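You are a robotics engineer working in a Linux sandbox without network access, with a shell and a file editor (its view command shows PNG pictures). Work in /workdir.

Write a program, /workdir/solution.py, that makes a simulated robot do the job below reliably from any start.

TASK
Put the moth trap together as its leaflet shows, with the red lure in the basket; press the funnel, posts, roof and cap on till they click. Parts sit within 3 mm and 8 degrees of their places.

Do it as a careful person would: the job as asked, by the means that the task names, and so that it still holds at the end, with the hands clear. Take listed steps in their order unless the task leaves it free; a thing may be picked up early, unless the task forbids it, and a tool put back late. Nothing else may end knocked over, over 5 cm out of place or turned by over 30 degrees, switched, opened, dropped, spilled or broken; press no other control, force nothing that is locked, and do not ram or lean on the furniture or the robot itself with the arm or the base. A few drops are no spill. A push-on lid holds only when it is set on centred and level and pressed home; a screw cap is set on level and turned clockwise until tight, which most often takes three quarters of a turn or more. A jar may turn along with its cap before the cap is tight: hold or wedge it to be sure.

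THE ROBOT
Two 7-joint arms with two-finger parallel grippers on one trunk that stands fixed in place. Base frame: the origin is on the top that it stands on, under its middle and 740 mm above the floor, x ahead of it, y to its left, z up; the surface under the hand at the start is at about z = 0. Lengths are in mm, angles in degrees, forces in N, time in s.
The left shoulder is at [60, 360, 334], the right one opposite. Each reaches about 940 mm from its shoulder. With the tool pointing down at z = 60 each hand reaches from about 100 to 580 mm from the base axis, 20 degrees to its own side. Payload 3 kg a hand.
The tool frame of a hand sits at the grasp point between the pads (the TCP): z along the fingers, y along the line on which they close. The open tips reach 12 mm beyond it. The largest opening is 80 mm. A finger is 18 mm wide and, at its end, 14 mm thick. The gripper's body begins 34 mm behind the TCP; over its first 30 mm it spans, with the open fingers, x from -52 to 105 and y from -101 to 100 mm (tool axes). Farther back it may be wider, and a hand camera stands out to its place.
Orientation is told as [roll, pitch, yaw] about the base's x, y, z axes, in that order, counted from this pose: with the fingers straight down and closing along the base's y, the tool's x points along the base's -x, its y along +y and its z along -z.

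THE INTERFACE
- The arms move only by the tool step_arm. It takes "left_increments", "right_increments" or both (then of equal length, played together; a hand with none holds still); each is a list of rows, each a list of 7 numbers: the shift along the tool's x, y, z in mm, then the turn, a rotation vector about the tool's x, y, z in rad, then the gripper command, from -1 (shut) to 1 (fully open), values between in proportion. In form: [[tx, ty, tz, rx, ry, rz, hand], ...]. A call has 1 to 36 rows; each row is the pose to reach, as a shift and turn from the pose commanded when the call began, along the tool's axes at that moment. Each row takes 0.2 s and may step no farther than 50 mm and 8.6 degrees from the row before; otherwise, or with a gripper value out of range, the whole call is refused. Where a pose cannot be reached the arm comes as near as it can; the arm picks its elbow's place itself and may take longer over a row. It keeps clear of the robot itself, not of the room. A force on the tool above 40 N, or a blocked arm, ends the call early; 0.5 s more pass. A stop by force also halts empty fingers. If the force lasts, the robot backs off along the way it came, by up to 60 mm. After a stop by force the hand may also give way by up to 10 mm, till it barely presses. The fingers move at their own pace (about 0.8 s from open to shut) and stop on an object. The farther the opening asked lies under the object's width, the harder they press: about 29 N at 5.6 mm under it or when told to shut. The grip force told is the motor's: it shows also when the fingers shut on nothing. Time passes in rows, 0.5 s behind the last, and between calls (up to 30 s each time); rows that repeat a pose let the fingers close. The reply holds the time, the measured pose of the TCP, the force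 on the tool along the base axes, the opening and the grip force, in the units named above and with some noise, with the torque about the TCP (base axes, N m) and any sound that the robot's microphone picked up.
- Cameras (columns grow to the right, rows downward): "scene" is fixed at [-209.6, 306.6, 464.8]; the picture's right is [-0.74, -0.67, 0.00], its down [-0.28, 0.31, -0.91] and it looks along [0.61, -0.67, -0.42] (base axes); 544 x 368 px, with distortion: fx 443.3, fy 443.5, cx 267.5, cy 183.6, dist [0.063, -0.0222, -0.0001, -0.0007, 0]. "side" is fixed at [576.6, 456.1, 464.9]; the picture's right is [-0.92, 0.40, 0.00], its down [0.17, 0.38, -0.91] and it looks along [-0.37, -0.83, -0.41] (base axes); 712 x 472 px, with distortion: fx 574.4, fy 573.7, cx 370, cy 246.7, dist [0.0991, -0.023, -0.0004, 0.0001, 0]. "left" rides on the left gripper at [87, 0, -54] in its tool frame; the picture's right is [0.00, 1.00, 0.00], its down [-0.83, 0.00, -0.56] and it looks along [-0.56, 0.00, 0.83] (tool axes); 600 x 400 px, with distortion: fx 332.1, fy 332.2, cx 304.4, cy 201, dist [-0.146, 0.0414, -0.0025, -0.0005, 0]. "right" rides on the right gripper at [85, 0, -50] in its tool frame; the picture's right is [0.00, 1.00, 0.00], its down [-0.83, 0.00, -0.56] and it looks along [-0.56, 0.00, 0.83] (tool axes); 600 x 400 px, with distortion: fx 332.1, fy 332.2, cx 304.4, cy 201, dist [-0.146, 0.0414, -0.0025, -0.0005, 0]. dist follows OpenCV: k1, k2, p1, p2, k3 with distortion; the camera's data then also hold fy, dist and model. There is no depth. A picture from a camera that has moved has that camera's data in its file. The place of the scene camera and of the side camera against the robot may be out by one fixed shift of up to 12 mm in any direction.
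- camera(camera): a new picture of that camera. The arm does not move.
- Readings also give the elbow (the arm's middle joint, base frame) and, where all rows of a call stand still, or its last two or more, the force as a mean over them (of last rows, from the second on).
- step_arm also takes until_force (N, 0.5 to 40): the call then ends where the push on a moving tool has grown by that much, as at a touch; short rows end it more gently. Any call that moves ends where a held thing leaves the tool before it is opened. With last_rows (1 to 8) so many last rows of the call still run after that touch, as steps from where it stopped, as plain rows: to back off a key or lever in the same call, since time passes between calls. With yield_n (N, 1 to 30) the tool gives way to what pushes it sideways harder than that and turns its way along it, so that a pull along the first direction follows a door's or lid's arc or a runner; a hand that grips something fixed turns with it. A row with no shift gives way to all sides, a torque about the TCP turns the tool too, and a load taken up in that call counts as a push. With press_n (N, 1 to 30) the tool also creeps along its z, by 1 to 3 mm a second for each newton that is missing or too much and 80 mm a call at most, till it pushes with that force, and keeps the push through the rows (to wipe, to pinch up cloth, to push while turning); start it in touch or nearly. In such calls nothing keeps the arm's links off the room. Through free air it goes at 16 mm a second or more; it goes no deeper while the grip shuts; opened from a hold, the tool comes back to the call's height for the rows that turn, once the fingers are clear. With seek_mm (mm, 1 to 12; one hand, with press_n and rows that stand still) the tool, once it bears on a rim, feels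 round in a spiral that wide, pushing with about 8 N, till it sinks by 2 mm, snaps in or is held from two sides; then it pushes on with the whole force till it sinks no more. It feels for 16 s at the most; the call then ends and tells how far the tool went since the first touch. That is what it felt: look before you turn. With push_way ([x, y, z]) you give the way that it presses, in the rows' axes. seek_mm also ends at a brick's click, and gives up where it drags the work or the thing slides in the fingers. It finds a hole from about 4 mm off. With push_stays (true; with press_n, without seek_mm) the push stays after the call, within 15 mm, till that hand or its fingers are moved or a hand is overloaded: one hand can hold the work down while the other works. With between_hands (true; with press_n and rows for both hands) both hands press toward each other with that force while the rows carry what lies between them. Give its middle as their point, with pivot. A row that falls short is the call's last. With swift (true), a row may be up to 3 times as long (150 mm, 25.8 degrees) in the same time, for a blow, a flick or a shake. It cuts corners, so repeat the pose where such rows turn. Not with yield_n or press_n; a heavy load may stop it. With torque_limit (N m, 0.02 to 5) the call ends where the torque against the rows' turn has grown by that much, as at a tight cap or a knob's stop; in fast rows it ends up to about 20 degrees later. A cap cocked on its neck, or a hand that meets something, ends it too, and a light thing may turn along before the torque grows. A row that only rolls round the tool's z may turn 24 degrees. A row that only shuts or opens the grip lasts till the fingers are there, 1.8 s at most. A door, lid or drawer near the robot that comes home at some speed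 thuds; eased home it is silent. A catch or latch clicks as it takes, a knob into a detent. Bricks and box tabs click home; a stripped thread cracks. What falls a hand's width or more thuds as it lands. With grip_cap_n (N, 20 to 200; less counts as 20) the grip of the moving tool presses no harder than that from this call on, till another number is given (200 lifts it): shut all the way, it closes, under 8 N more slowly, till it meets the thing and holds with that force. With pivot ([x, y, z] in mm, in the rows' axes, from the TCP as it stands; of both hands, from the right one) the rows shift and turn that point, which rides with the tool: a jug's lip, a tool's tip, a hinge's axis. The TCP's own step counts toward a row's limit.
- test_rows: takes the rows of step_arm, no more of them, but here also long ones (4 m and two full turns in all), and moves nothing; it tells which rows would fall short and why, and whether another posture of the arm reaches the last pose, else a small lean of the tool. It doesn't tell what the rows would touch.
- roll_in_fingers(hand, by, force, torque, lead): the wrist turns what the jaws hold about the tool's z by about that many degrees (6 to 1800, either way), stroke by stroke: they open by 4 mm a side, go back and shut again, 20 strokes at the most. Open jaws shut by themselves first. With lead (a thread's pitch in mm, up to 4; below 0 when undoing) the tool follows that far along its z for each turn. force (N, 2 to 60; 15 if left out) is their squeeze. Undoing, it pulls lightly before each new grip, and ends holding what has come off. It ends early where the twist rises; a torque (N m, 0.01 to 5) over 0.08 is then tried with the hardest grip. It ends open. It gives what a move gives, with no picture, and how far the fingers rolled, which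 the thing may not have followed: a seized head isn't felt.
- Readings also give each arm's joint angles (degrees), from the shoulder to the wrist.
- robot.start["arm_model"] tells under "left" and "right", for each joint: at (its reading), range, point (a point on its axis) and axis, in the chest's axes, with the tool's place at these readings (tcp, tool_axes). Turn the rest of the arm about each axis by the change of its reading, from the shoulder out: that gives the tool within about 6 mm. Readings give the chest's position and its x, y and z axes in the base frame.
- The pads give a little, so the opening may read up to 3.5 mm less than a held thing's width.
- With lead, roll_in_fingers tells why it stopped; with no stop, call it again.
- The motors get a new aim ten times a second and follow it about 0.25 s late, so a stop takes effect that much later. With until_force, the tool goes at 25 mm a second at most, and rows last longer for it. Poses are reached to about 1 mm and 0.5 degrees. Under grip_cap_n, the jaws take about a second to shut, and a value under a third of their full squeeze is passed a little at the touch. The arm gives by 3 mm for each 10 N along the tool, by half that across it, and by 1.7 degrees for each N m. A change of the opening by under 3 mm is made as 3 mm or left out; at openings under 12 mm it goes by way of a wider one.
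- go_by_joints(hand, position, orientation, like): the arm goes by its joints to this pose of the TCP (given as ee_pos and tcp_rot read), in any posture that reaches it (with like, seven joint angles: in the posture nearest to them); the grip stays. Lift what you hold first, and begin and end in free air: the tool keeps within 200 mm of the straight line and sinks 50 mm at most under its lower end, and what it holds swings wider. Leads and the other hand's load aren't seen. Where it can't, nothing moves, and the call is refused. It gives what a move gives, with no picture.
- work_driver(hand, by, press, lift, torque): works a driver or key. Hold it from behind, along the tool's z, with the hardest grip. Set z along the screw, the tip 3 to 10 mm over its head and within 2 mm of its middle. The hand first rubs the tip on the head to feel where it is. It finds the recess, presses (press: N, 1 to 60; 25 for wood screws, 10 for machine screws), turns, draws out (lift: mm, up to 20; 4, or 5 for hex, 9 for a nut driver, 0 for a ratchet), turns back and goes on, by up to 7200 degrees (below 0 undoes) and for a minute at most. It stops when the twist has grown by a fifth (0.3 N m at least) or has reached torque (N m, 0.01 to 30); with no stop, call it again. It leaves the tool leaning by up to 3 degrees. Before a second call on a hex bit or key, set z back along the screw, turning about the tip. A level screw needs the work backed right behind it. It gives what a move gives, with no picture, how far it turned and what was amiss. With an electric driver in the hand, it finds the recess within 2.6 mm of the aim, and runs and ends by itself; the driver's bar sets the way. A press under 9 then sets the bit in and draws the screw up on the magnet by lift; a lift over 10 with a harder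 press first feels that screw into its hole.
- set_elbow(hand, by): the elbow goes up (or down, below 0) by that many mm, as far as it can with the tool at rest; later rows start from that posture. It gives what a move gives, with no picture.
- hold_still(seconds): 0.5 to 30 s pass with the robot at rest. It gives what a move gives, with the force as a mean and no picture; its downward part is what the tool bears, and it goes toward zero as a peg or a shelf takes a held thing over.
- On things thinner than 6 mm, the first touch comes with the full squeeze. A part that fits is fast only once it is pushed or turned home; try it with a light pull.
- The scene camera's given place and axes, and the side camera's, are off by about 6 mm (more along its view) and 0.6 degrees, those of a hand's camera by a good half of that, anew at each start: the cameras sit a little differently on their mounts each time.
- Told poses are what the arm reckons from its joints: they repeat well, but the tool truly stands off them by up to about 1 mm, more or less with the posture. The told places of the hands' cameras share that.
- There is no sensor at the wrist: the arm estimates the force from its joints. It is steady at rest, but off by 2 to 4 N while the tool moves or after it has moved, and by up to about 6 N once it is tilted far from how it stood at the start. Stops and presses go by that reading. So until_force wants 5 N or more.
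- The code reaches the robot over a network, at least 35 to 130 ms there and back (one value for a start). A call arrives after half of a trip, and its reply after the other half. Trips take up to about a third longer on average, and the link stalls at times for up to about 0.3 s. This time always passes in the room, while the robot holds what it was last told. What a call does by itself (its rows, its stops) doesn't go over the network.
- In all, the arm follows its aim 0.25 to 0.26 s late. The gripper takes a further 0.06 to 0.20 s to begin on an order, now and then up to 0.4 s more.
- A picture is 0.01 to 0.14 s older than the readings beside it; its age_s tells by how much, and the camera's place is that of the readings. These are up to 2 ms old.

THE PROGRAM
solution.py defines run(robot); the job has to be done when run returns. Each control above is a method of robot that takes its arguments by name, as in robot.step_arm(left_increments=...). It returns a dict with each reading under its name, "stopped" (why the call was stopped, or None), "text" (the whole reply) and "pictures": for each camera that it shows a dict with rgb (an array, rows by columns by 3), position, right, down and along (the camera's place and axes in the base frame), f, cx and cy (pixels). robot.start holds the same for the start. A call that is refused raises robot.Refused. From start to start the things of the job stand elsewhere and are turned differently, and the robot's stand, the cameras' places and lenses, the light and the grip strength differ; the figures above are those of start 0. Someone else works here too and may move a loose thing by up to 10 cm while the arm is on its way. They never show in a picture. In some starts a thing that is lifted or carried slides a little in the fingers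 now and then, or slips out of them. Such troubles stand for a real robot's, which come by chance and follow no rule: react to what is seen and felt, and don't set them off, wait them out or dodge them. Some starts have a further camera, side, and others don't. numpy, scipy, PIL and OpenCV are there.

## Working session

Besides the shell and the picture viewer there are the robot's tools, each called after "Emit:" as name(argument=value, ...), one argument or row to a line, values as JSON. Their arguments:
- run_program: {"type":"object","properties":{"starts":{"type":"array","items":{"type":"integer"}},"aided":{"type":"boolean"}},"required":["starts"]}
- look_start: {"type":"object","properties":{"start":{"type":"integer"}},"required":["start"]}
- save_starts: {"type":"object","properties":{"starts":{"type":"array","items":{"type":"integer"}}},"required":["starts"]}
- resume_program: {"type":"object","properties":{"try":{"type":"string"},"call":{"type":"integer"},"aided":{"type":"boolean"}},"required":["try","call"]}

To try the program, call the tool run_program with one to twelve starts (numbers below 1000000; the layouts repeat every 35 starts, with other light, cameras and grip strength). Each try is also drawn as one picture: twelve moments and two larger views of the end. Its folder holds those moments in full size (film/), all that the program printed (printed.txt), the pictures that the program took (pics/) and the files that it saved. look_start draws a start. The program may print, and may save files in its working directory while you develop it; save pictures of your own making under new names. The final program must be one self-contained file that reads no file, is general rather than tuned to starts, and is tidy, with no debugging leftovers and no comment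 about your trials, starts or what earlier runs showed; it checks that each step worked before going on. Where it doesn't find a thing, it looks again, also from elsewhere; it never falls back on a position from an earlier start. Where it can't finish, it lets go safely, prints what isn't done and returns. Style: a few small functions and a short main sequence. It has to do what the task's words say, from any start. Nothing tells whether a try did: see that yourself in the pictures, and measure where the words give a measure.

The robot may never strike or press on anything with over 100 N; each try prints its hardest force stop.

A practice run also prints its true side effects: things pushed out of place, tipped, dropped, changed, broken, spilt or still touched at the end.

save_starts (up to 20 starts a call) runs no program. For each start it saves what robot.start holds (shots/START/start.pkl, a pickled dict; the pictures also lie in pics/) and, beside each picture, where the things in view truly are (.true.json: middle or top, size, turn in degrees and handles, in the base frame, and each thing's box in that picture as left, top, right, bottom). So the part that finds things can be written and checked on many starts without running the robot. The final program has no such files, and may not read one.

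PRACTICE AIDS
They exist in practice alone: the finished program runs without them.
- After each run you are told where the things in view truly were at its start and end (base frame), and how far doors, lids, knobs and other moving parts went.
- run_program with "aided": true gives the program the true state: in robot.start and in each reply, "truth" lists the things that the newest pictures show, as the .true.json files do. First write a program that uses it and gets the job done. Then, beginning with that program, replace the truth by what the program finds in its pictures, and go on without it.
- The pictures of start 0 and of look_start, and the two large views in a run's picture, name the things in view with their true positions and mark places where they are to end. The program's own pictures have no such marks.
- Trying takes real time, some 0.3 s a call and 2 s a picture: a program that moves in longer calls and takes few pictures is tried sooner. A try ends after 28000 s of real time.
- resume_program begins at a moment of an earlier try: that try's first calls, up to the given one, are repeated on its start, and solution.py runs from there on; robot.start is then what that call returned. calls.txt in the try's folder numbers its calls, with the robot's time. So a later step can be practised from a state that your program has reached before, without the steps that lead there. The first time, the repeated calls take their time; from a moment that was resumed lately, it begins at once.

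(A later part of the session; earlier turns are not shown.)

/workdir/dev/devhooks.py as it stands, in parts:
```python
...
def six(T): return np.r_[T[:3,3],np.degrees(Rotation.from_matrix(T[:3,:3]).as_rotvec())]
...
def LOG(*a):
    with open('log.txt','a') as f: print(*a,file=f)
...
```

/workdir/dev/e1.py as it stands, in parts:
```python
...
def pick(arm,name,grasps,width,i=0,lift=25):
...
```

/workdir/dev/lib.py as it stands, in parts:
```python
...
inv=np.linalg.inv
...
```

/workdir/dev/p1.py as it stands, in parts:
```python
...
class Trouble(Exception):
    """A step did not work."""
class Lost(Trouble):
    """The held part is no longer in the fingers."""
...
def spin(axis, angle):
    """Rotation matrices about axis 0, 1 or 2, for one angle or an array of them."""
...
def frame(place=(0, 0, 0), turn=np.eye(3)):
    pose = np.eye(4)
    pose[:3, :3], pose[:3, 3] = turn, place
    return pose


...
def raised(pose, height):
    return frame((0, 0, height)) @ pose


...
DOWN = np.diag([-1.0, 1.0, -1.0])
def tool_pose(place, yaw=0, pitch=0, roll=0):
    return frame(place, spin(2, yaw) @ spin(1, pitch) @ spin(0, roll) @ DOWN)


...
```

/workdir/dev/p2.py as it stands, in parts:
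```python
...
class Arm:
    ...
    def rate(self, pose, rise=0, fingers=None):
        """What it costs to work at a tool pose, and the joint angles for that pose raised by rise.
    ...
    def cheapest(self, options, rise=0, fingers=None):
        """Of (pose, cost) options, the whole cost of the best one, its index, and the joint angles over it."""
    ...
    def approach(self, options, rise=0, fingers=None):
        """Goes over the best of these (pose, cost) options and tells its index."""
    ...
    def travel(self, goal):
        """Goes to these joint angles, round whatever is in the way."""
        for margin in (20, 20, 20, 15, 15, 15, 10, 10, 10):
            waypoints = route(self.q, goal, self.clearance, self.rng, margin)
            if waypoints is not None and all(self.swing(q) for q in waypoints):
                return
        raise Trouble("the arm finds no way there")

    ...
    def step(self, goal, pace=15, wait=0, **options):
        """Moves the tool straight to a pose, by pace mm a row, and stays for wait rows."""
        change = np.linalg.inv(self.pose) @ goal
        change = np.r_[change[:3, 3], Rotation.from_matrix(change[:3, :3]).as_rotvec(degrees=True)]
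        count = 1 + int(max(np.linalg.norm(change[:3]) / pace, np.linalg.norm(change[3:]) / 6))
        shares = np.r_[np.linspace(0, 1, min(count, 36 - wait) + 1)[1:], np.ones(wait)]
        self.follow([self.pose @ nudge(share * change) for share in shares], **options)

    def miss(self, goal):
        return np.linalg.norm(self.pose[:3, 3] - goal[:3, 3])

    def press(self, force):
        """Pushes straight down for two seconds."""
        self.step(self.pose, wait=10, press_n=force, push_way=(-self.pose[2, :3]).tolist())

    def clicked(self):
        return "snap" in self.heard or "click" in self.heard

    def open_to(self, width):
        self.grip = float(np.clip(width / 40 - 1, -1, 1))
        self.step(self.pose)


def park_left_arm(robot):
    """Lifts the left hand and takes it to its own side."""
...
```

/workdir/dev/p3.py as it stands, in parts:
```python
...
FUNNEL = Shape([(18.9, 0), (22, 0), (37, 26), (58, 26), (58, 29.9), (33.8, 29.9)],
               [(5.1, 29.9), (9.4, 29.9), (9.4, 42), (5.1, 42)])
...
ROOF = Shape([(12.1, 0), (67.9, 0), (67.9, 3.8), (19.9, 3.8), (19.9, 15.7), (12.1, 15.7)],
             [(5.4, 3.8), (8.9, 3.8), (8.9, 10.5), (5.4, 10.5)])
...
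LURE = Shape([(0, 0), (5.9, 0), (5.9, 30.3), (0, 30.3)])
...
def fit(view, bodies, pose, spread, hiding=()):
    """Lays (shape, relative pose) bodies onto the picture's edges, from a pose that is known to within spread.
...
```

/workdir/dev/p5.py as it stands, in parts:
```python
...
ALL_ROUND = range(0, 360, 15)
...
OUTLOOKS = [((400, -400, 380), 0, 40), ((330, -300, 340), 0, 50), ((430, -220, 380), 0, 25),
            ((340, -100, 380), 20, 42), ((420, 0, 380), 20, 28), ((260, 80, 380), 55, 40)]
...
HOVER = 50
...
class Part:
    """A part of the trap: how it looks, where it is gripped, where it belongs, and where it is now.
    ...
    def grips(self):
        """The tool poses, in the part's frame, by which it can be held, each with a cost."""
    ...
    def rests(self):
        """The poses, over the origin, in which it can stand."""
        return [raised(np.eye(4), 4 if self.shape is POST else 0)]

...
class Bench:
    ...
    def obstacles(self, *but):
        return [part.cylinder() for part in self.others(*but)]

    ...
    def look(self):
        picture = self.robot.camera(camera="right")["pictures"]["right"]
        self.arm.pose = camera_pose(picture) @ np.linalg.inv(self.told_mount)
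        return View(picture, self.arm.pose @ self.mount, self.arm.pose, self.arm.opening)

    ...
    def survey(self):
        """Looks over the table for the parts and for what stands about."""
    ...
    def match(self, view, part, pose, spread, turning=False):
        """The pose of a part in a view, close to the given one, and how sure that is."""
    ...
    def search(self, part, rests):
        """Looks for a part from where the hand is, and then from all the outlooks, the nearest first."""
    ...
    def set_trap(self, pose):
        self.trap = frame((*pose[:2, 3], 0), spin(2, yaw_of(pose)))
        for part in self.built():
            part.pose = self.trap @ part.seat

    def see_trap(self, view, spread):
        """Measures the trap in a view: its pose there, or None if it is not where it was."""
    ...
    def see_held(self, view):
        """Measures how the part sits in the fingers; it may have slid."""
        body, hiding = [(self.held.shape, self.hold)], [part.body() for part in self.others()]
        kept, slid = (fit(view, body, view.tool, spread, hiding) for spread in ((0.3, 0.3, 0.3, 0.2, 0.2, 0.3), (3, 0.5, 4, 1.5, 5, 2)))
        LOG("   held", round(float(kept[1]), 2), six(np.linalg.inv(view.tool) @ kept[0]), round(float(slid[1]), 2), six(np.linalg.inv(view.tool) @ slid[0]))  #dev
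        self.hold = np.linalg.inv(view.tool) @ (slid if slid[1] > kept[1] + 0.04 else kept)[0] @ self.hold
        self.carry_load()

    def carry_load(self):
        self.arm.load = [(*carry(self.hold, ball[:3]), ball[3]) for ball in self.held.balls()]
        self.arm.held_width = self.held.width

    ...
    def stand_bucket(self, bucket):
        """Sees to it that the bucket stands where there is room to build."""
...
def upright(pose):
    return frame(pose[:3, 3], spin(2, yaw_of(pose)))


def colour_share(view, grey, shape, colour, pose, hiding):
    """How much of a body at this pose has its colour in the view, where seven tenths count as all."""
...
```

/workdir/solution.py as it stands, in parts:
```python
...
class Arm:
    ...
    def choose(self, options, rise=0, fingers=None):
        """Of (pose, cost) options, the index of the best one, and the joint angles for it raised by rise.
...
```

```bash
cd /workdir && cat dev/p5.py; cat dev/devhooks.py dev/build.sh
```

```text
# ---------------------------------------------------------------- the job

ALL_ROUND = range(0, 360, 15)
# Places of the tool (x, y, z), yaw and pitch from which the hand camera sees the table.
OUTLOOKS = [((400, -400, 380), 0, 40), ((330, -300, 340), 0, 50), ((430, -220, 380), 0, 25),
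            ((340, -100, 380), 20, 42), ((420, 0, 380), 20, 28), ((260, 80, 380), 55, 40)]
ON_TABLE = np.array([1, 1, 0.7, 0.3, 0.3, 1])
HOVER = 50
SURE = 0.27


class Part:
    """A part of the trap: how it looks, where it is gripped, where it belongs, and where it is now.

    The fingers close on a width, at a distance off the part's axis, with their tips at a height over its foot.
    The foot of the part meets the trap at the height rim, slides in freely down to tight, and ends at its seat.
    """

    def __init__(self, name, shape, colour, width, off, tips, seat, rim, tight, clicks=False):
        self.name, self.shape, self.colour, self.clicks = name, shape, colour, clicks
        self.width, self.off, self.tips = width, off, tips
        self.seat, self.rim, self.tight = frame(seat), rim, tight
        self.pose, self.mounted, self.clicked = None, False, False
        self.sure = 0.19 if colour == "green" else SURE

    def grips(self):
        """The tool poses, in the part's frame, by which it can be held, each with a cost."""
        if self.shape is BUCKET:
            turns = [(around, yaw, 0) for around in ALL_ROUND for yaw in (90, 270)]
        elif self.shape is FUNNEL:
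            turns = [(around, yaw + skew, abs(skew) / 4) for around in (0, 180) for yaw in (90, 270) for skew in range(-60, 61, 20)]
        elif self.shape is ROOF:
            turns = [(0, yaw + skew, 0) for yaw in (0, 180) for skew in range(-45, 46, 15)]
        else:
            turns = [(0, yaw, 0) for yaw in ALL_ROUND]
        return [(frame(turn=spin(2, around)) @ tool_pose((self.off, 0, self.tips + spin(1, abs(pitch))[0] @ (12, 0, 9)), yaw, pitch),
                 cost + 0.35 * abs(pitch)) for around, yaw, cost in turns for pitch in range(-60, 61, 12)]

    def rests(self):
        """The poses, over the origin, in which it can stand."""
        return [raised(np.eye(4), 4 if self.shape is POST else 0)]

    def body(self):
        return self.shape, self.pose

    def cylinder(self):
        """An upright cylinder (x, y, radius, top) round the part."""
        ends = carry(self.pose, [(0, 0, 0), (0, 0, self.shape.height)])
        lying = np.sin(np.radians(tilt_of(self.pose)))
        return (*ends.mean(0)[:2], self.shape.radius + lying * self.shape.height / 2, ends[:, 2].max() + lying * self.shape.radius)

    def balls(self):
        """Balls (x, y, z, radius) that cover the part, in its frame."""
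        radius = min(self.shape.radius, 16)
        ring = spin(2, np.arange(0, 360, 30 if radius < self.shape.radius else 360)) @ (self.shape.radius - radius, 0, 0)
        return [(*(spot + (0, 0, z)), radius) for spot in ring for z in np.arange(min(radius, 8), self.shape.height, 1.6 * radius)]


def trap_parts():
    """The parts in the order of the leaflet."""
    return [Part("bucket", BUCKET, "white", 6, 49.3, 64, (0, 0, 0), 0, 0),
            Part("funnel", FUNNEL, "yellow", 18, SOCKETS_AT, 31.3, (0, 0, 58.6), 84.3, 60, clicks=True),
            Part("first post", POST, "green", 14, 0, 38, (SOCKETS_AT, 0, 88.7), 100.6, 90.5, clicks=True),
            Part("second post", POST, "green", 14, 0, 38, (-SOCKETS_AT, 0, 88.7), 100.6, 90.5, clicks=True),
            Part("roof", ROOF, "green", 39.5, 0, 5.3, (0, 0, 146), 158.7, 147.5, clicks=True),
            Part("basket", BASKET, "white", 22, 0, 34.5, (0, 0, 132.7), 161.7, 161),
            Part("red lure", LURE, "red", 11, 0, 19, (0, 0, 137), 175.3, 137),
            Part("cap", CAP, "yellow", 30, 0, 2.5, (0, 0, 167.3), 175.3, 169, clicks=True)]


class Bench:
    """The work place: the arm, its camera, the parts, and the trap that grows out of them."""

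    def __init__(self, robot):
        self.robot, self.parts = robot, trap_parts()
        self.held = self.hold = self.trap = self.grey = None
        self.arm = Arm(robot, self.obstacles)
        self.mount = self.told_mount = np.linalg.inv(self.arm.pose) @ camera_pose(robot.start["pictures"]["right"])

    def others(self, *but):
        return [part for part in self.parts if part.pose is not None and part is not self.held and part not in but]

    def obstacles(self, *but):
        return [part.cylinder() for part in self.others(*but)]

    def built(self):
        return [part for part in self.parts if part.mounted]

    def hiding(self, view, *but):
        """The bodies that may hide something in this view."""
        return [part.body() for part in self.others(*but)] + ([(self.held.shape, view.tool @ self.hold)] if self.held else [])

    # ------------------------------------------------------------ looking

    def look(self):
        picture = self.robot.camera(camera="right")["pictures"]["right"]
        self.arm.pose = camera_pose(picture) @ np.linalg.inv(self.told_mount)
        return View(picture, self.arm.pose @ self.mount, self.arm.pose, self.arm.opening)

    def look_from(self, place, yaw, pitch):
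        self.arm.travel(self.arm.choose([(tool_pose(place, yaw, pitch), 0)])[1])
        return self.look()

    def calibrate(self, views):
        """Finds how the camera sits on the hand from where it sees the finger pads."""
        fits = [fit(view, [(Fingers(view.opening), np.eye(4))], view.tool, (4, 4, 4, 0.15, 0.15, 0.15), None) for view in views]
        errors = np.array([np.linalg.inv(pose) @ view.tool for view, (pose, quality) in zip(views, fits) if quality > 0.55])
        if not len(errors):
            raise Trouble("the camera does not see the fingers")
        self.mount = frame(np.median(errors[:, :3, 3], 0), Rotation.from_matrix(errors[:, :3, :3]).mean().as_matrix()) @ self.told_mount
        LOG("calibration", six(self.mount @ np.linalg.inv(self.told_mount)), [round(float(q), 2) for _, q in fits])  #dev
        for view in views:
            view.eye = view.tool @ self.mount

    def survey(self):
        """Looks over the table for the parts and for what stands about."""
        self.arm.open_to(80)
        views = [self.look_from(*outlook) for outlook in OUTLOOKS]
        self.calibrate(views)
        self.grey = table_colour(views)
        wall, leaflet = survey_room(views, self.grey)
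        self.arm.room.wall, self.arm.room.leaflet = wall, leaflet
        for part in sorted(self.parts, key=lambda part: -part.shape.radius):
            part.pose = self.spot(part, views, part.rests())
        heights = clutter_heights(views, self.grey, [part.body() for part in self.others()])
        x, y, _ = np.moveaxis(COARSE, 2, 0)
        self.arm.room = Room(wall, leaflet, heights * (x > 170) * (x < leaflet - 15) * (y > wall + 15))
        LOG("room", wall, leaflet)  #dev

    def match(self, view, part, pose, spread, turning=False):
        """The pose of a part in a view, close to the given one, and how sure that is."""
        hiding = self.hiding(view, part, *(self.built() if part.mounted else []))
        pose, quality = fit(view, [(part.shape, np.eye(4))], pose, ON_TABLE * (spread, spread, 1, 1, 1, 3), hiding)
        if turning and len(part.shape.outlines) > 1:
            turns = [pose @ frame(turn=spin(2, turn)) for turn in range(0, 180, 12)]
            pose, quality = max((fit(view, [(part.shape, np.eye(4))], turned, (0.3, 0.3, 0.3, 0.1, 0.1, 5), hiding) for turned in turns),
                                key=lambda result: result[1])
        return pose, quality * colour_share(view, self.grey, part.shape, part.colour, pose, hiding)

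    def spot(self, part, views, rests):
        """Where these views show a part, or None."""
        room, (x, y, _) = self.arm.room, np.moveaxis(TABLE, 2, 0)
        allowed = (x < room.leaflet - 5) & (y > room.wall + 5) & (y < 280)
        for cx, cy, radius, _ in STAND:
            allowed &= np.hypot(x - cx, y - cy) > radius
        known = [body for view in views[-1:] for body in self.hiding(view, part, *(self.built() if part.mounted else []))]
        found = []
        for guess in likely_places(views, self.grey, part.shape, part.colour, rests, known, allowed):
            middle = carry(guess, [(0, 0, part.shape.height / 2)])
            near = sorted((view for view in views if view.shows(middle, [(Fingers(view.opening), view.tool)] + known)[0]),
                          key=lambda view: np.linalg.norm(view.project(middle) - (300, 170)))[:3]
            results = sorted(((*self.match(view, part, guess, 4), view) for view in near), key=lambda result: -result[1])[:2]
            if results:
                found.append((np.mean([result[1] for result in results]), results[0][0], results[0][2]))
        quality, pose, view = max(found, key=lambda result: result[0], default=(0, None, None))
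        LOG("   spot", part.name, [(round(float(f[0]), 2), *f[1][:2, 3].round().astype(int).tolist()) for f in found])  #dev
        return self.match(view, part, pose, 1, turning=True)[0] if quality > part.sure else None

    def search(self, part, rests):
        """Looks for a part from where the hand is, and then from all the outlooks, the nearest first."""
        last = self.arm.pose if part.pose is None else part.pose
        pose = self.spot(part, [self.look()], rests)
        for lower in (0, 70):
            for (x, y, z), yaw, pitch in sorted(OUTLOOKS, key=lambda outlook: abs(outlook[0][1] - last[1, 3])):
                if pose is not None:
                    return pose
                pose = self.spot(part, [self.look_from((x, y, z - lower), yaw + lower / 3, pitch)], rests)
        raise Trouble("the %s is nowhere to be seen" % part.name)

    def set_trap(self, pose):
        self.trap = frame((*pose[:2, 3], 0), spin(2, yaw_of(pose)))
        for part in self.built():
            part.pose = self.trap @ part.seat

    def see_trap(self, view, spread):
        """Measures the trap in a view: its pose there, or None if it is not where it was."""
        built = self.built()
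        turn = 1 if len(built) > 1 else 0.001
        pose, quality = fit(view, [(part.shape, part.seat) for part in built], self.trap,
                            ON_TABLE * (spread, spread, 1, 1, 1, turn * spread), self.hiding(view, *built))
        LOG("   trap", round(float(quality), 2), six(np.linalg.inv(self.trap) @ pose))  #dev
        if quality < SURE:
            return None
        self.set_trap(pose @ raised(np.eye(4), built[-1].seat[2, 3]))
        return pose

    def see_held(self, view):
        """Measures how the part sits in the fingers; it may have slid."""
        body, hiding = [(self.held.shape, self.hold)], [part.body() for part in self.others()]
        kept, slid = (fit(view, body, view.tool, spread, hiding) for spread in ((0.3, 0.3, 0.3, 0.2, 0.2, 0.3), (3, 0.5, 4, 1.5, 5, 2)))
        LOG("   held", round(float(kept[1]), 2), six(np.linalg.inv(view.tool) @ kept[0]), round(float(slid[1]), 2), six(np.linalg.inv(view.tool) @ slid[0]))  #dev
        self.hold = np.linalg.inv(view.tool) @ (slid if slid[1] > kept[1] + 0.04 else kept)[0] @ self.hold
        self.carry_load()

    def carry_load(self):
        self.arm.load = [(*carry(self.hold, ball[:3]), ball[3]) for ball in self.held.balls()]
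        self.arm.held_width = self.held.width

    # ------------------------------------------------------------ handling

    def goals(self, part, hold):
        """The turns in which a part may go on the trap, and the tool's pose for each."""
        turns = [frame(turn=spin(2, turn)) for turn in ((0, 180) if part.shape is ROOF else ALL_ROUND)]
        return [(turn, self.trap @ part.seat @ turn @ np.linalg.inv(hold)) for turn in turns]

    def plan_grip(self, part):
        """The grip that suits both picking a part up and putting it on the trap."""
        arm, fingers = self.arm, (min(part.width + 22, 80), self.obstacles(part))
        picks = [(*arm.rate(part.pose @ grip, HOVER, fingers), grip, extra) for grip, extra in part.grips()]
        best, placing = (np.inf, None, None, 0), {}
        for cost, q, grip, extra in sorted(picks, key=lambda pick: pick[0] + pick[3]):
            if cost + extra + 3 > best[0] + best[3]:
                break
            kind = tuple(grip[:3, :3].round(2).flat if part.shape in (ROOF, FUNNEL) else grip[2].round(2))
            if kind not in placing:
                placing[kind] = arm.cheapest([(goal, 0) for _, goal in self.goals(part, np.linalg.inv(grip))], 40)[0] if self.trap is not None else 0
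            if cost + extra + placing[kind] < best[0] + best[3]:
                best = (cost + extra, grip, q, placing[kind])
        return best

    def take(self, part):
        """Grips a part where it stands and lifts it."""
        arm, opening = self.arm, min(part.width + 22, 80)
        arm.open_to(opening)
        for _ in range(6):
            if part.pose is None:
                part.pose = self.search(part, part.rests())
            grips = part.grips()
            index, q = arm.choose([(upright(part.pose) @ grip, cost) for grip, cost in grips], HOVER, (opening, self.obstacles(part)))
            arm.travel(q)
            if self.close_in(part, grips[index][0]):
                break
        else:
            raise Trouble("the fingers do not get round the " + part.name)
        arm.open_to(0)
        if abs(arm.opening - part.width) > 3.5:
            raise Lost("the fingers missed the " + part.name)
        view = self.look()
        pose, quality = self.match(view, part, part.pose, 1)
        LOG("   gripped", round(float(quality), 2), six(np.linalg.inv(part.pose) @ pose))  #dev
        self.held, self.hold = part, np.linalg.inv(view.tool) @ pose
        self.carry_load()
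        arm.step(raised(arm.pose, HOVER), pace=8, wait=1)

    def close_in(self, part, grip):
        """Lowers the open fingers round a part, looking on the way; False if it is not where it was thought to be."""
        arm, planned = self.arm, upright(part.pose) @ grip
        for height, spread, leeway in ((18, 4, 15), (0, 1, 3)):
            pose, quality = self.match(self.look(), part, part.pose, spread, turning=height > 0)
            LOG("   close", part.name, round(float(quality), 2), six(np.linalg.inv(part.pose) @ pose))  #dev
            if quality < part.sure:
                self.rise(planned)
                part.pose = self.search(part, part.rests())
                return False
            goal = raised(upright(pose) @ grip, part.pose[2, 3] - pose[2, 3])
            part.pose, moved = pose, np.linalg.norm(goal[:3, 3] - planned[:3, 3])
            if moved > leeway or (goal[:3, :3] * planned[:3, :3]).sum() < 2.9:
                self.rise(planned)
                return False
            planned = goal
            arm.step(raised(goal, height), pace=5, until_force=10)
            if arm.miss(raised(goal, height)) > 2.5:
                self.rise(planned)
                return False
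        return True

    def rise(self, over):
        """Takes the hand straight up until it hovers over a pose."""
        height = over[2, 3] + HOVER - self.arm.pose[2, 3]
        if height > 3:
            self.arm.step(raised(self.arm.pose, height), pace=10)

    def let_go(self):
        part, self.arm.load, self.held = self.held, [], None
        part.pose = self.arm.pose @ self.hold
        self.arm.open_to(part.width + 20)
        self.rise(self.arm.pose)

    def set_down(self, pose):
        """Stands the held part on the table at a pose, turned as suits the arm."""
        arm = self.arm
        goals = [pose @ frame(turn=spin(2, turn)) @ np.linalg.inv(self.hold) for turn in ALL_ROUND]
        index, q = arm.choose([(goal, 0) for goal in goals], HOVER, (arm.opening + 20, self.obstacles()))
        arm.travel(q)
        seat = goals[index] @ self.hold
        self.see_held(self.look())
        arm.step(raised(seat @ np.linalg.inv(self.hold), -3), pace=4, until_force=6)
        self.let_go()

    def site(self):
        """The place near the bucket where the trap is in easy reach and leaves the hand room at the other parts."""
        room, bucket = self.arm.room, self.parts[0]
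        places = np.r_[bucket.pose[None, :2, 3], COARSE[..., :2].reshape(-1, 2)]
        (x, y), reach = places.T, np.linalg.norm(places - SHOULDER[:2], axis=1)
        spare = [reach - 310, 600 - reach, room.leaflet - 85 - x, y - room.wall - 140, x - 190, 90 - y]
        for part in self.others(bucket):
            outward = part.pose[:2, 3] - SHOULDER[:2]
            leaning = max(0, 320 / np.linalg.norm(outward) - 1) * (part.shape.radius < 50)
            hand = np.linspace(0, 0.7 * leaning * outward, 8) + part.pose[:2, 3]
            need = max(100 if part.shape is POST else 125, part.shape.radius + 68)
            spare.append(np.linalg.norm(places[:, None] - hand, axis=2).min(1) - need)
        for lowest, need in ((0, 65), (70, 120)):
            clutter = np.r_[COARSE[room.heights > lowest], [(0, 1e4, 0)]]
            spare.append(np.linalg.norm(places[:, None] - clutter[:, :2], axis=2).min(1) - need)
        way = np.linalg.norm(places - places[0], axis=1)
        self.spare = np.min(spare, 0)  #dev
        return np.r_[places[np.argmax(np.min(spare, 0).clip(None, 20) - 0.03 * way - 15 * (way > 0))], 0]

    def stand_bucket(self, bucket):
        """Sees to it that the bucket stands where there is room to build."""
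        for _ in range(3):
            if bucket.pose is None:
                bucket.pose = self.search(bucket, bucket.rests())
            spare, here = self.free_space(COARSE), self.free_space(bucket.pose[:3, 3])
            LOG("spare here", round(here), "best", round(spare.max()))  #dev
            if here > min(0, spare.max() - 20):
                break
            place = COARSE.reshape(-1, 3)[np.argmax(spare.clip(None, 30) - 0.02 * np.linalg.norm(COARSE - bucket.pose[:3, 3], axis=2))]
            self.take(bucket)
            self.set_down(frame(place))
            pose, quality = self.match(self.look(), bucket, upright(raised(bucket.pose, -bucket.pose[2, 3])), 4)
            bucket.pose = pose if quality > SURE else None
        bucket.mounted = True
        self.set_trap(bucket.pose)

    def bring(self, part):
        """Carries the held part over its place; gives the turn against the trap in which it is to go on."""
        arm, turns = self.arm, (0, 180) if part.shape is ROOF else ALL_ROUND
        for _ in range(4):
            goals = [self.trap @ part.seat @ frame(turn=spin(2, turn)) @ np.linalg.inv(self.hold) for turn in turns]
            aside = frame((-max(0, part.shape.radius - 20), 0, 0))
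            rise = part.rim - part.seat[2, 3] + 40
            index, _ = arm.choose([(raised(goal, rise - 38), 0) for goal in goals], 38)
            arm.travel(arm.choose([(raised(goals[index], rise) @ aside, 0)])[1])
            view = self.look()
            self.see_held(view)
            if self.see_trap(view, 4) is not None:
                return turns[index]
            top = [built for built in self.built() if built.shape.radius > 50][-1]
            self.set_trap(self.search(top, [top.seat]))
        raise Trouble("the trap is not to be made out")

    def insert(self, part):
        """Lowers the held part onto its place until it has gone in."""
        arm, turn = self.arm, frame(turn=spin(2, self.bring(part)))
        entry, seen = part.rim - part.seat[2, 3], self.trap
        stop = part.rim - part.tips + 2 if part.shape is LURE else part.seat[2, 3] - 3

        def goal(foot, shift=(0, 0)):
            place = carry(seen, part.seat[:3, 3] + (0, 0, foot - part.seat[2, 3]))
            return frame(place, (self.trap @ turn)[:3, :3]) @ np.linalg.inv(self.hold) @ frame((*shift, 0))

        arm.step(goal(part.rim + 22))
        for shift in ((0, 0), (0, 0), (1.4, 0), (-1.4, 0), (0, 1.4), (0, -1.4), (2.8, 0), (-2.8, 0)):
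            for gap in (12, 5):
                arm.step(goal(part.rim + gap, shift), pace=6)
                view = self.look()
                self.see_held(view)
                fresh = self.see_trap(view, 1)
                seen = seen if fresh is None else fresh
            LOG("   off", six(np.linalg.inv(goal(part.rim + 5)) @ arm.pose))  #dev
            arm.step(goal(stop, shift), pace=3, until_force=6)
            LOG("   foot", self.foot(), "tight", part.tight)  #dev
            if self.foot() < max(part.tight, stop) + 3.5 and self.push_in(part):
                part.seat = part.seat @ turn
                return
            arm.step(raised(arm.pose, part.rim + 12 - self.foot()), pace=6)
        raise Trouble("the %s does not go in" % part.name)

    def foot(self):
        return (self.arm.pose @ self.hold)[2, 3]

    def push_in(self, part):
        """Presses the held part down; tells whether it has gone in."""
        if part.shape in (FUNNEL, LURE):
            return True
        for force in (15, 22, 30, 30, 30):
            before, part.clicked = self.foot(), self.arm.press(force)
            LOG("   pressed", force, self.foot(), "seat", part.seat[2, 3])  #dev
            if part.clicked or before - self.foot() < 0.5 and (force == 30 or not part.clicks and self.foot() < part.seat[2, 3] + 2):
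                break
        return self.foot() < part.rim - 4

    def press_on_top(self, part):
        """Presses a part that sits in its place down with the fingertips."""
        arm, wide = self.arm, part.shape is FUNNEL
        top = 29.9 if wide else part.shape.height
        arm.open_to(80 if wide else 8 if part.shape is ROOF else 0)
        yaws = [yaw + skew for yaw in (0, 180) for skew in (-30, 0, 30)] if wide else ALL_ROUND
        goals = [tool_pose((0, 0, top + 12), yaw) for yaw in yaws]
        index, q = arm.choose([(part.pose @ goal, 0) for goal in goals], HOVER)
        arm.travel(q)
        if self.see_trap(self.look(), 2) is None:
            raise Trouble("the trap is not where it was")
        arm.step(raised(part.pose @ goals[index], -3), pace=4, until_force=6)
        part.clicked = any(arm.press(force) for force in (20, 30, 30))
        self.rise(arm.pose)

    def seated(self, part):
        """Whether a picture shows the part in its place."""
        view = self.look()
        if part.shape is LURE:
            return True
        pose = self.see_trap(view, 2)
        if pose is None:
            return False
        found, quality = fit(view, [(part.shape, np.eye(4))], pose @ part.seat, (0.5, 0.5, 3, 2, 2, 0.5), self.hiding(view, part))
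        LOG("   seated", round(float(quality), 2), six(np.linalg.inv(pose @ part.seat) @ found))  #dev
        return quality > part.sure and abs(found[2, 3] - (pose @ part.seat)[2, 3]) < 2 and tilt_of(found) < 4

    def mount_part(self, part):
        """Fetches a part and puts it on the trap."""
        part.clicked = False
        self.take(part)
        self.insert(part)
        self.let_go()
        part.mounted = True
        if part.shape is FUNNEL:
            self.trap, part.seat = self.trap @ frame(turn=part.seat[:3, :3]), frame(part.seat[:3, 3])
        self.set_trap(self.trap)
        for _ in range(2):
            if self.seated(part) and (part.clicked or not part.clicks):
                return
            self.press_on_top(part)
        if not (self.seated(part) and (part.clicked or not part.clicks)):
            raise Trouble("the %s is not home" % part.name)

    def persist(self, step, part):
        """Does a step, and begins it anew if the part gets out of the fingers."""
        for _ in range(5):
            try:
                return step(part)
            except Lost as why:
                print("Again, as", why)
                self.held, self.arm.load = None, []
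                self.arm.open_to(part.width + 22)
                if self.arm.pose[2, 3] < 100:
                    self.rise(part.pose @ frame((0, 0, part.tips + 12)))
        raise Trouble("the %s does not stay in the fingers" % part.name)

    def stand_back(self):
        """Puts down what is still held and takes the hand away."""
        if self.held:
            self.set_down(upright(self.held.pose))
        self.arm.travel(self.arm.choose([(tool_pose(*outlook), 0) for outlook in OUTLOOKS])[1])


def upright(pose):
    return frame(pose[:3, 3], spin(2, yaw_of(pose)))


def colour_share(view, grey, shape, colour, pose, hiding):
    """How much of a body at this pose has its colour in the view, where seven tenths count as all."""
    if colour == "white":
        colour = "neutral"
    points = np.random.default_rng(0).uniform((-1, -1, 0), 1, (3000, 3)) * (shape.radius, shape.radius, shape.height)
    points = carry(pose, points[shape.holds(points)][:150])
    pixels = np.int32(view.project(points[view.shows(points, [(Fingers(view.opening), view.tool), *hiding])]))
    return min(1, likeness(view, grey, colour)[pixels[:, 1], pixels[:, 0]].sum() / (0.7 * len(pixels) + 1))


def run(robot):
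    bench = Bench(robot)
    WATCH(bench)  #dev
    try:
        park_left_arm(robot)
        bench.survey()
        bench.persist(bench.stand_bucket, bench.parts[0])
        for part in bench.parts[1:]:
            LOG("=====", part.name)  #dev
            bench.persist(bench.mount_part, part)
        print("The trap is together.")
    except Trouble as why:
        print("Not done:", why, "- not mounted:", ", ".join(part.name for part in bench.parts if not part.mounted))
    try:
        bench.stand_back()
    except Trouble as why:
        print("Not clear of the work:", why)


import pickle, sys, time
np.set_printoptions(suppress=True,precision=1,linewidth=200)
NPIC=[0]; T0=time.time()
def six(T): return np.r_[T[:3,3],np.degrees(Rotation.from_matrix(T[:3,:3]).as_rotvec())]
def callers(n):
    f=sys._getframe(n); names=[]
    while f and len(names)<3 and f.f_code.co_name!='<module>':
        if f.f_code.co_name[0]!='<': names.append(f.f_code.co_name)
        f=f.f_back
    return '<'.join(names)
def TRACE(arm,r):
    ex=[l for l in r['text'].split('\n') if not l.startswith(('clock','left','right_','right joints','chest','truth','head','stops so far'))]
    ex=['TOUCH' if 'changed by as much' in l else l[:150] for l in ex]
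    LOG('  %6.1f'%r['clock'],callers(3),arm.pose[:3,3].round(1),np.array(r['right_tcp_rot']).round(1),'F',np.array(r['right_contact_force']),'o',arm.opening,'g',r['right_grip_force'],arm.q.round().astype(int),*ex)
def LOG(*a):
    with open('log.txt','a') as f: print(*a,file=f)
TNAME={'bucket':'trap bucket','funnel':'trap funnel','roof':'trap roof','basket':'lure basket','red lure':'red lure','first post':'roof post','second post':'roof post','cap':'basket cap'}
def WATCH(bench):
    real=bench.robot
    class Proxy:
        def __getattr__(self,k): return getattr(real,k)
        def camera(self,camera):
            r=real.camera(camera=camera); p=r['pictures'][camera]; arm=bench.arm
            state=[(q.name,q.pose,q.mounted,q.seat) for q in bench.parts]
            with open('pics.pkl','ab') as f: pickle.dump(dict(p,tag=callers(3),tool=arm.pose.copy(),truth=r.get('truth'),opening=arm.opening,q=arm.q,mount=bench.mount,told=bench.told_mount,grey=bench.grey,state=state,held=bench.held and bench.held.name,hold=bench.hold,trap=bench.trap,room=(arm.room.wall,arm.room.leaflet)),f)
            note=[]
            for q in bench.parts:
                pose=camera_pose(p)@np.linalg.inv(bench.told_mount)@bench.hold if q is bench.held else q.pose
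                ts=[t for t in r.get('truth') or [] if t['name']==TNAME[q.name]]
                if pose is None or not ts: continue
                c=carry(pose,(0,0,q.shape.height/2+.4)); t=min(ts,key=lambda t:np.linalg.norm(c-t['centre'])); d=np.array(t['centre'])-c
                if q is bench.held or (np.linalg.norm(d)>6 or t['tilt']>1) and (len(ts)>1 or q.shape is not POST): note.append('%s%s d=%s tilt %s/%.0f'%('HELD ' if q is bench.held else '',q.name,d@arm.pose[:3,:3] if q is bench.held else d,t['tilt'],tilt_of(pose)))
            LOG('     pic',NPIC[0],'t%.0f'%(time.time()-T0),*note); NPIC[0]+=1
            return r
    bench.robot=Proxy()
cd /workdir; cat dev/p1.py dev/p2.py dev/p3.py dev/p4.py dev/p5.py dev/devhooks.py > solution.py; python3 -m py_compile solution.py
```

```bash
cd /workdir && cp dev/p5.py dev/p5_old.py && python3 - <<'EOF'
s=open('dev/p5.py').read()
a=s.index("    # ------------------------------------------------------------ handling")
b=s.index("def upright(pose):")
site=s[s.index("    def site(self):"):s.index("    def stand_bucket(self")]
new='''    # ------------------------------------------------------------ handling

    def plan_grip(self, part, shake=0):
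        """The grip that suits both picking a part up and putting it on the trap, and the joint angles over it."""
        arm, fingers = self.arm, (part.opening, self.obstacles(part))
        picks = [(*arm.rate(part.pose @ grip, HOVER, fingers), grip, extra + shake * arm.rng.random()) for grip, extra in part.grips()]
        best, placing = (np.inf, None, None), {}
        for cost, q, grip, extra in sorted(picks, key=lambda pick: pick[0] + pick[3]):
            if cost + extra + 3 >= best[0]:
                break
            kind = tuple(grip[:3, :3].round(2).flat if part.shape in (ROOF, FUNNEL) else grip[2].round(2))
            if kind not in placing:
                placing[kind] = self.plan_turn(part, np.linalg.inv(grip))[0] if self.trap is not None else 0
            if cost + extra + placing[kind] < best[0]:
                best = (cost + extra + placing[kind], grip, q)
        LOG("   plan", np.round(best[0]), None if best[1] is None else (six(best[1] @ frame(turn=DOWN)), best[2].round()))  #dev
        if best[1] is None:
            raise Trouble("the hand finds no room at the " + part.name)
        return best[1:]

    def plan_turn(self, part, hold):
        """What it costs to put a part so held on the trap, and the turn against the trap that is best for it."""
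        turns = [frame(turn=spin(2, turn)) for turn in ((0, 180) if part.shape is ROOF else ALL_ROUND)]
        goals = [(part.over_seat(self.trap, part.low) @ turn @ np.linalg.inv(hold), 0) for turn in turns]
        cost, index, _ = self.arm.cheapest(goals, part.rim - part.low + 40)
        return cost, None if index is None else turns[index]

    def take(self, part):
        """Grips a part where it stands and lifts it."""
        arm = self.arm
        arm.open_to(part.opening)
        for attempt in range(7):
            if part.pose is None:
                part.pose = self.search(part, part.rests())
            grip, q = self.plan_grip(part, shake=5 * max(0, attempt - 1))
            arm.travel(q)
            if self.close_in(part, grip):
                break
        else:
            raise Trouble("the fingers do not get round the " + part.name)
        arm.open_to(0)
        if abs(arm.opening - part.width) > 3.5:
            raise Lost("the fingers missed the " + part.name)
        view = self.look()
        pose, quality = self.match(view, part, part.pose, 1)
        LOG("   gripped", round(float(quality), 2), six(np.linalg.inv(part.pose) @ pose))  #dev
        self.held, self.hold = part, np.linalg.inv(view.tool) @ pose
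        self.carry_load()
        arm.step(raised(arm.pose, HOVER), pace=8, wait=1)

    def close_in(self, part, grip):
        """Lowers the open fingers round a part, looking on the way; False if it is not where it was thought to be."""
        arm, planned = self.arm, upright(part.pose) @ grip
        for height, spread, leeway in ((18, 4, 15), (0, 1, 3)):
            pose, quality = self.match(self.look(), part, part.pose, spread, turning=height > 0)
            LOG("   close", part.name, round(float(quality), 2), six(np.linalg.inv(part.pose) @ pose))  #dev
            if quality < part.sure:
                self.rise(planned)
                part.pose = self.search(part, part.rests())
                return False
            goal = raised(upright(pose) @ grip, part.pose[2, 3] - pose[2, 3])
            part.pose, moved = pose, np.linalg.norm(goal[:3, 3] - planned[:3, 3])
            if moved > leeway or (goal[:3, :3] * planned[:3, :3]).sum() < 2.9:
                self.rise(planned)
                return False
            planned = goal
            arm.step(raised(goal, height), pace=5 if height else 3, until_force=10)
            if arm.miss(raised(goal, height)) > 2.5:
                self.rise(planned)
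                return False
        return True

    def rise(self, over):
        """Takes the hand straight up until it hovers over a pose."""
        height = over[2, 3] + HOVER - self.arm.pose[2, 3]
        if height > 3:
            self.arm.step(raised(self.arm.pose, height), pace=10)

    def let_go(self):
        part, self.arm.load, self.held = self.held, [], None
        part.pose = self.arm.pose @ self.hold
        self.arm.open_to(part.opening)
        self.rise(self.arm.pose)

    def set_down(self, pose):
        """Stands the held part on the table at a pose, turned as suits the arm."""
        arm = self.arm
        seats = [pose @ frame(turn=spin(2, turn)) for turn in ALL_ROUND]
        index = arm.approach([(seat @ np.linalg.inv(self.hold), 0) for seat in seats], HOVER, (self.held.opening, self.obstacles()))
        self.see_held(self.look())
        arm.step(raised(seats[index] @ np.linalg.inv(self.hold), 12), pace=8)
        arm.step(raised(seats[index] @ np.linalg.inv(self.hold), -3), pace=2, until_force=6)
        self.let_go()

''' + site + '''    def stand_bucket(self, bucket):
        """Sees to it that the bucket stands where there is room to build; tells whether it does."""
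        if bucket.pose is None:
            bucket.pose = self.search(bucket, bucket.rests())
        site = self.site()
        LOG("site", site, "spare here", round(self.spare[0]), "best", round(self.spare.max()))  #dev
        if np.linalg.norm(site[:2] - bucket.pose[:2, 3]) > 1:
            self.take(bucket)
            self.set_down(frame(site))
            pose, quality = self.match(self.look(), bucket, upright(raised(bucket.pose, -bucket.pose[2, 3])), 4)
            bucket.pose = pose if quality > bucket.sure else None
        if bucket.pose is not None:
            bucket.placed = True
            self.set_trap(bucket.pose)
        return bucket.placed

    def find_trap(self):
        """Looks for the trap after it has been moved."""
        top = [part for part in self.built() if part.shape.radius > 50][-1]
        self.set_trap(self.search(top, [top.seat]) @ np.linalg.inv(top.seat))

    def bring(self, part):
        """Carries the held part over its place; gives the turn against the trap in which it is to go on."""
        for _ in range(4):
            _, turn = self.plan_turn(part, self.hold)
            if turn is None:
                raise Trouble("the arm does not reach the trap with the " + part.name)
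            goal = part.over_seat(self.trap, part.rim + 40) @ turn @ np.linalg.inv(self.hold)
            self.arm.approach([(goal @ frame((-max(0, part.shape.radius - 20), 0, 0)), 0)])
            view = self.look()
            self.see_held(view)
            if self.see_trap(view, 4) is not None:
                return turn
            self.find_trap()
        raise Trouble("the trap is not to be made out")

    def insert(self, part):
        """Lowers the held part onto its place until it has gone in."""
        arm, turn = self.arm, self.bring(part)
        seen = self.trap

        def goal(foot, shift=(0, 0)):
            place = part.over_seat(seen, foot)[:3, 3]
            return frame(place, (self.trap @ turn)[:3, :3]) @ np.linalg.inv(self.hold) @ frame((*shift, 0))

        arm.step(goal(part.rim + 22))
        for shift in ((0, 0), (0, 0), (1.4, 0), (-1.4, 0), (0, 1.4), (0, -1.4), (2.8, 0), (-2.8, 0)):
            for gap in (12, 5):
                arm.step(goal(part.rim + gap, shift), pace=6)
                view = self.look()
                self.see_held(view)
                fresh = self.see_trap(view, 1)
                seen = seen if fresh is None else fresh
            LOG("   off", six(np.linalg.inv(goal(part.rim + 5)) @ arm.pose))  #dev
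            arm.heard = ""
            arm.step(goal(part.low - 3, shift), pace=2, until_force=6)
            LOG("   foot", self.foot(), "tight", part.tight)  #dev
            if self.foot() < part.tight + 3.5 and self.push_in(part):
                return
            arm.step(raised(arm.pose, part.rim + 12 - self.foot()), pace=6)
        raise Trouble("the %s does not go in" % part.name)

    def foot(self):
        return (self.arm.pose @ self.hold)[2, 3]

    def push_in(self, part):
        """Presses the held part down; tells whether it has gone in."""
        for force in () if part.shape in (FUNNEL, LURE) else (15, 22, 30, 30, 30):
            before = self.foot()
            if self.arm.clicked():
                break
            self.arm.press(force)
            LOG("   pressed", force, self.foot(), "seat", part.seat[2, 3])  #dev
            if before - self.foot() < 0.5 and (force == 30 or not part.clicks and self.foot() < part.low + 2):
                break
        return self.foot() < part.rim - 4

    def press_on_top(self, part):
        """Presses a part that sits in its place down with the fingertips."""
        arm, wide = self.arm, part.shape is FUNNEL
        arm.open_to(80 if wide else 8 if part.shape is ROOF else 0)
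        yaws = [yaw + skew for yaw in (0, 180) for skew in (-30, 0, 30)] if wide else ALL_ROUND
        goals = [tool_pose((0, 0, (29.9 if wide else part.shape.height) + 12), yaw) for yaw in yaws]
        index = arm.approach([(part.pose @ goal, 0) for goal in goals], HOVER)
        height = self.height_over_seat(part)
        if height is None:
            return
        arm.step(raised(part.pose @ goals[index], height + 8), pace=6, until_force=8)
        arm.step(raised(part.pose @ goals[index], -3), pace=2, until_force=6)
        for force in (20, 30, 30):
            if not arm.clicked():
                arm.press(force)
        self.rise(arm.pose)

    def height_over_seat(self, part):
        """How far over its seat a picture shows a part that was put on the trap; None if it is not there."""
        view = self.look()
        part.placed = False
        if part.shape is FUNNEL:
            pose, quality = self.match(view, part, part.pose, 3, turning=True)
            part.placed = quality > part.sure and np.linalg.norm(pose[:2, 3] - self.trap[:2, 3]) < 8
            if part.placed:
                self.set_trap(pose)
        trap = self.see_trap(view, 2, part)
        if trap is None:
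            return None
        hiding = self.hiding(view, part)
        if part.shape is LURE:
            share = colour_share(view, self.grey, part.shape, part.colour, trap @ part.seat, hiding)
            LOG("   lure share", share)  #dev
            part.placed, height = share > 0.3, 0
        else:
            guesses = [part.over_seat(trap, foot) for foot in np.arange(part.low, part.rim, 7)]
            pose, quality = max((fit(view, [(part.shape, np.eye(4))], guess, (0.5, 0.5, 2.5, 1.5, 1.5, 0.5), hiding) for guess in guesses),
                                key=lambda result: result[1])
            LOG("   seated", round(float(quality), 2), six(np.linalg.inv(trap @ part.seat) @ pose))  #dev
            part.placed, height = quality > part.sure, (np.linalg.inv(trap @ part.seat) @ pose)[2, 3]
        self.set_trap(self.trap)
        return height if part.placed else None

    def mount_part(self, part):
        """Fetches a part, puts it on the trap and presses it home; tells whether it is home."""
        if not part.placed:
            self.take(part)
            self.insert(part)
            self.let_go()
        height = self.height_over_seat(part)
        if height is None:
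            part.pose = None
            return False
        if height < 2 and (self.arm.clicked() or not part.clicks):
            return True
        self.press_on_top(part)
        return False

    def persist(self, step, part):
        """Repeats a step until it tells that it has worked, also after the part got out of the fingers."""
        for _ in range(7):
            try:
                if step(part):
                    return
            except Lost as why:
                print("Again, as", why)
                self.held, self.arm.load = None, []
                self.arm.open_to(part.opening)
                if self.arm.pose[2, 3] < 100:
                    self.rise(part.pose @ frame((0, 0, part.tips + 12)))
        raise Trouble("the %s does not get home" % part.name)

    def stand_back(self):
        """Puts down what is still held and takes the hand away."""
        if self.held:
            self.set_down(upright(self.held.pose))
        self.arm.approach([(tool_pose(*outlook), 0) for outlook in OUTLOOKS])


'''
s=s[:a]+new+s[b:]
s=s.replace("mounted = True","placed = True").replace("part.mounted","part.placed").replace("self.pose, self.mounted, self.clicked = None, False, False","self.low = rim - tips + 5 if shape is LURE else seat[2]\n        self.opening = min(width + 22, 80)\n        self.pose, self.placed = None, False")
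s=s.replace('''self.arm.travel(self.arm.choose([(tool_pose(place, yaw, pitch), 0)])[1])''','''self.arm.approach([(tool_pose(place, yaw, pitch), 0)])''')
s=s.replace('''    def body(self):
        return self.shape, self.pose
''','''    def over_seat(self, trap, foot):
        """Its pose over its place on the trap, with its foot at this height."""
        return trap @ frame((*self.seat[:2, 3], foot))

    def body(self):
        return self.shape, self.pose
''')
s=s.replace('''    def see_trap(self, view, spread):
        """Measures the trap in a view: its pose there, or None if it is not where it was."""
        built = self.built()''','''    def see_trap(self, view, spread, but=None):
        """Measures the trap in a view: its pose there, or None if it is not where it was."""
        built = self.built()''')
s=s.replace('Part("red lure", LURE, "red", 11, 0, 19, (0, 0, 137), 175.3, 137)','Part("red lure", LURE, "red", 11, 0, 17, (0, 0, 137), 175.3, 161)')
s=s.replace('''    try:
        park_left_arm(robot)
        bench.survey()
        bench.persist(bench.stand_bucket, bench.parts[0])
        for part in bench.parts[1:]:
            LOG("=====", part.name)  #dev
            bench.persist(bench.mount_part, part)
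        print("The trap is together.")
    except Trouble as why:
        print("Not done:", why, "- not mounted:", ", ".join(part.name for part in bench.parts if not part.placed))''','''    left = list(bench.parts)
    try:
        park_left_arm(robot)
        bench.survey()
        while left:
            LOG("=====", left[0].name)  #dev
            bench.persist(bench.mount_part if bench.built() else bench.stand_bucket, left[0])
            left.pop(0)
        print("The trap is together.")
    except Trouble as why:
        print("Not done, as %s. Still to go on: %s." % (why, ", ".join(part.name for part in left)))''')
open('dev/p5.py','w').write(s)
h=open('dev/devhooks.py').read().replace("q.mounted","q.placed"); open('dev/devhooks.py','w').write(h)
EOF
grep -n "choose\|mounted" dev/p5.py; cat dev/lib.py dev/sheet.py
```

```text
# offline access to the final-style parts
import sys,glob,time; sys.path.insert(0,'/workdir/dev')
from sheet import sheet,load
import os
LOG=print
for _f in ('p1','p2','p3','p4','p5'):
    if os.path.exists('/workdir/dev/%s.py'%_f): exec(compile(open('/workdir/dev/%s.py'%_f).read(),_f,'exec'))
np.set_printoptions(suppress=True,precision=2,linewidth=170)
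inv=np.linalg.inv
SH={'trap bucket':BUCKET,'trap funnel':FUNNEL,'trap roof':ROOF,'lure basket':BASKET,'red lure':LURE,'roof post':POST,'basket cap':CAP}
def tpose(t): return frame([*t['centre'][:2],np.mean(t['foot_top_z'])-SH[t['name']].height/2-.4*(t['name']!='roof post')],spin(2,t['yaw']))
def six(T): return np.r_[T[:3,3],np.degrees(Rotation.from_matrix(T[:3,:3]).as_rotvec())]
def getmount(P):
    for p in P:
        if 'tool' not in p: p['tool']=tool_pose(p['ee'],*p['rpy'][::-1])
        p.setdefault('opening',80)
    M=np.array([inv(p['tool'])@camera_pose(p) for p in P]); return frame(np.median(M[:,:3,3],0),Rotation.from_matrix(M[:,:3,:3]).mean().as_matrix())
def mkview(p,M,C=np.eye(4)):
    tool=camera_pose(p)@inv(M); return View(p,tool@C@M,tool,p['opening'])
def fingercal(p,M,sp=(3,3,3,.15,.15,.15)):
    v=mkview(p,M); T,q=fit(v,[(Fingers(p['opening']),np.eye(4))],v.tool,sp,None); return inv(T)@v.tool,q
def overlay(v,bodies,size=400,pad=.6):
    U=[]
    for s,T in bodies:
        P=carry(T,s.edges(carry(inv(T),v.eye[:3,3]))[0]); U.append(v.project(P[v.shows(P,[(Fingers(v.opening),v.tool)]+bodies if isinstance(s,Shape) else [])]))
    u=np.concatenate(U)
    if len(u)<2: u=np.array([[0,0],[600,400.]])
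    c=(u.min(0)+u.max(0))/2; k=size/2/max(20,(u.max(0)-u.min(0)).max()*pad); h=size/2
    im=cv2.warpAffine(v.picture['rgb'][:,:,::-1],np.array([[-k,0,h+k*c[0]],[0,-k,h+k*c[1]]]),(size,size),flags=cv2.INTER_CUBIC); im=np.clip(255*(im/max(1,im.max()))**.6,0,255).astype(np.uint8)
    for a in (h-k*(u-c)).round().astype(int): cv2.circle(im,tuple(map(int,a)),1,(255,0,0),-1)
    return im
import cv2,numpy as np,pickle,sys,glob
def sheet(ims,name,nc=3,w=600,h=400):
    ims=[cv2.resize(i,(w,h),interpolation=cv2.INTER_CUBIC if i.shape[1]<w else cv2.INTER_AREA) for i in ims]
    while len(ims)%nc: ims.append(np.zeros_like(ims[0]))
    cv2.imwrite(name,np.vstack([np.hstack(ims[i:i+nc]) for i in range(0,len(ims),nc)]))
def load(d):
    P=[]
    with open(d+'/pics.pkl','rb') as f:
        while True:
            try: x=pickle.load(f)
            except EOFError: return P
            P+=x if isinstance(x,list) else [x]
if __name__=='__main__':
    d=sorted(glob.glob('runs/*'))[-1] if sys.argv[1]=='-' else glob.glob('runs/'+sys.argv[1])[0]
    P=load(d)
    idx=eval(sys.argv[2]); nc=int(sys.argv[3]) if len(sys.argv)>3 else 3
    w=int(sys.argv[4]) if len(sys.argv)>4 else 540
    ims=[(P[i]['rgb'][::-1,::-1,::-1] if P[i]['rgb'].shape[1]==600 else P[i]['rgb'][:,:,::-1]).copy() for i in idx]
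    for i,im in zip(idx,ims): cv2.putText(im,str(i),(5,390),0,.8,(0,0,255),2)
    sheet(ims,'v/a.png',nc,w,w*2//3)
```

```bash
cd /workdir && python3 - <<'EOF'
s=open('dev/p5.py').read()
a=s.index("    def height_over_seat(self, part):")
b=s.index("    def persist(self")
s=s[:a]+'''    def height_over_seat(self, part):
        """How far over its seat a picture shows a part that was put on the trap; None if it is not there."""
        view, part.placed = self.look(), False
        trap = None if part.shape is FUNNEL else self.see_trap(view, 1.5)
        trap, hiding = self.trap if trap is None else trap, self.hiding(view, part)
        if part.shape is LURE:
            pose, quality = trap @ part.seat, 1
        else:
            spread = (1.5, 1.5, 1.5, 1.5, 1.5, 3) if part.shape is FUNNEL else (0.5, 0.5, 2.5, 1.5, 1.5, 0.5)
            pose, quality = max((fit(view, [(part.shape, np.eye(4))], part.over_seat(trap, foot), spread, hiding)
                                 for foot in np.arange(part.low, part.rim, 7)), key=lambda result: result[1])
        quality *= colour_share(view, self.grey, part.shape, part.colour, pose, hiding)
        LOG("   seated", round(float(quality), 2), six(np.linalg.inv(trap @ part.seat) @ pose))  #dev
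        if quality < part.sure:
            return None
        part.placed = True
        self.set_trap(pose if part.shape is FUNNEL else self.trap)
        return (np.linalg.inv(trap @ part.seat) @ pose)[2, 3]

    def mount_part(self, part):
        """Fetches a part, puts it on the trap and presses it home; tells whether it is home."""
        if not part.placed:
            self.take(part)
            self.insert(part)
            self.let_go()
            if part.shape is FUNNEL:
                self.set_trap(frame(self.trap[:3, 3], part.pose[:3, :3]))
        height = self.height_over_seat(part)
        if height is None:
            part.pose = None
        elif height < 2.5 and (self.arm.clicked() or not part.clicks):
            return True
        else:
            self.press_on_top(part, max(height, 0))
        return False

'''+s[b:]
s=s.replace('''        height = self.height_over_seat(part)
        if height is None:
            return
        arm.step(raised(part.pose @ goals[index], height + 8), pace=6, until_force=8)
''','''        if self.see_trap(self.look(), 2) is None:
            return
        arm.step(raised(part.pose @ goals[index], height + 8), pace=6, until_force=8)
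''').replace("def press_on_top(self, part):","def press_on_top(self, part, height):").replace("def see_trap(self, view, spread, but=None):","def see_trap(self, view, spread):")
open('dev/p5.py','w').write(s)
EOF
sh dev/build.sh && python3 dev/sheet.py "010*" "[70,72,73,74,75,86]" 3 540
```

```text
(no output)
```

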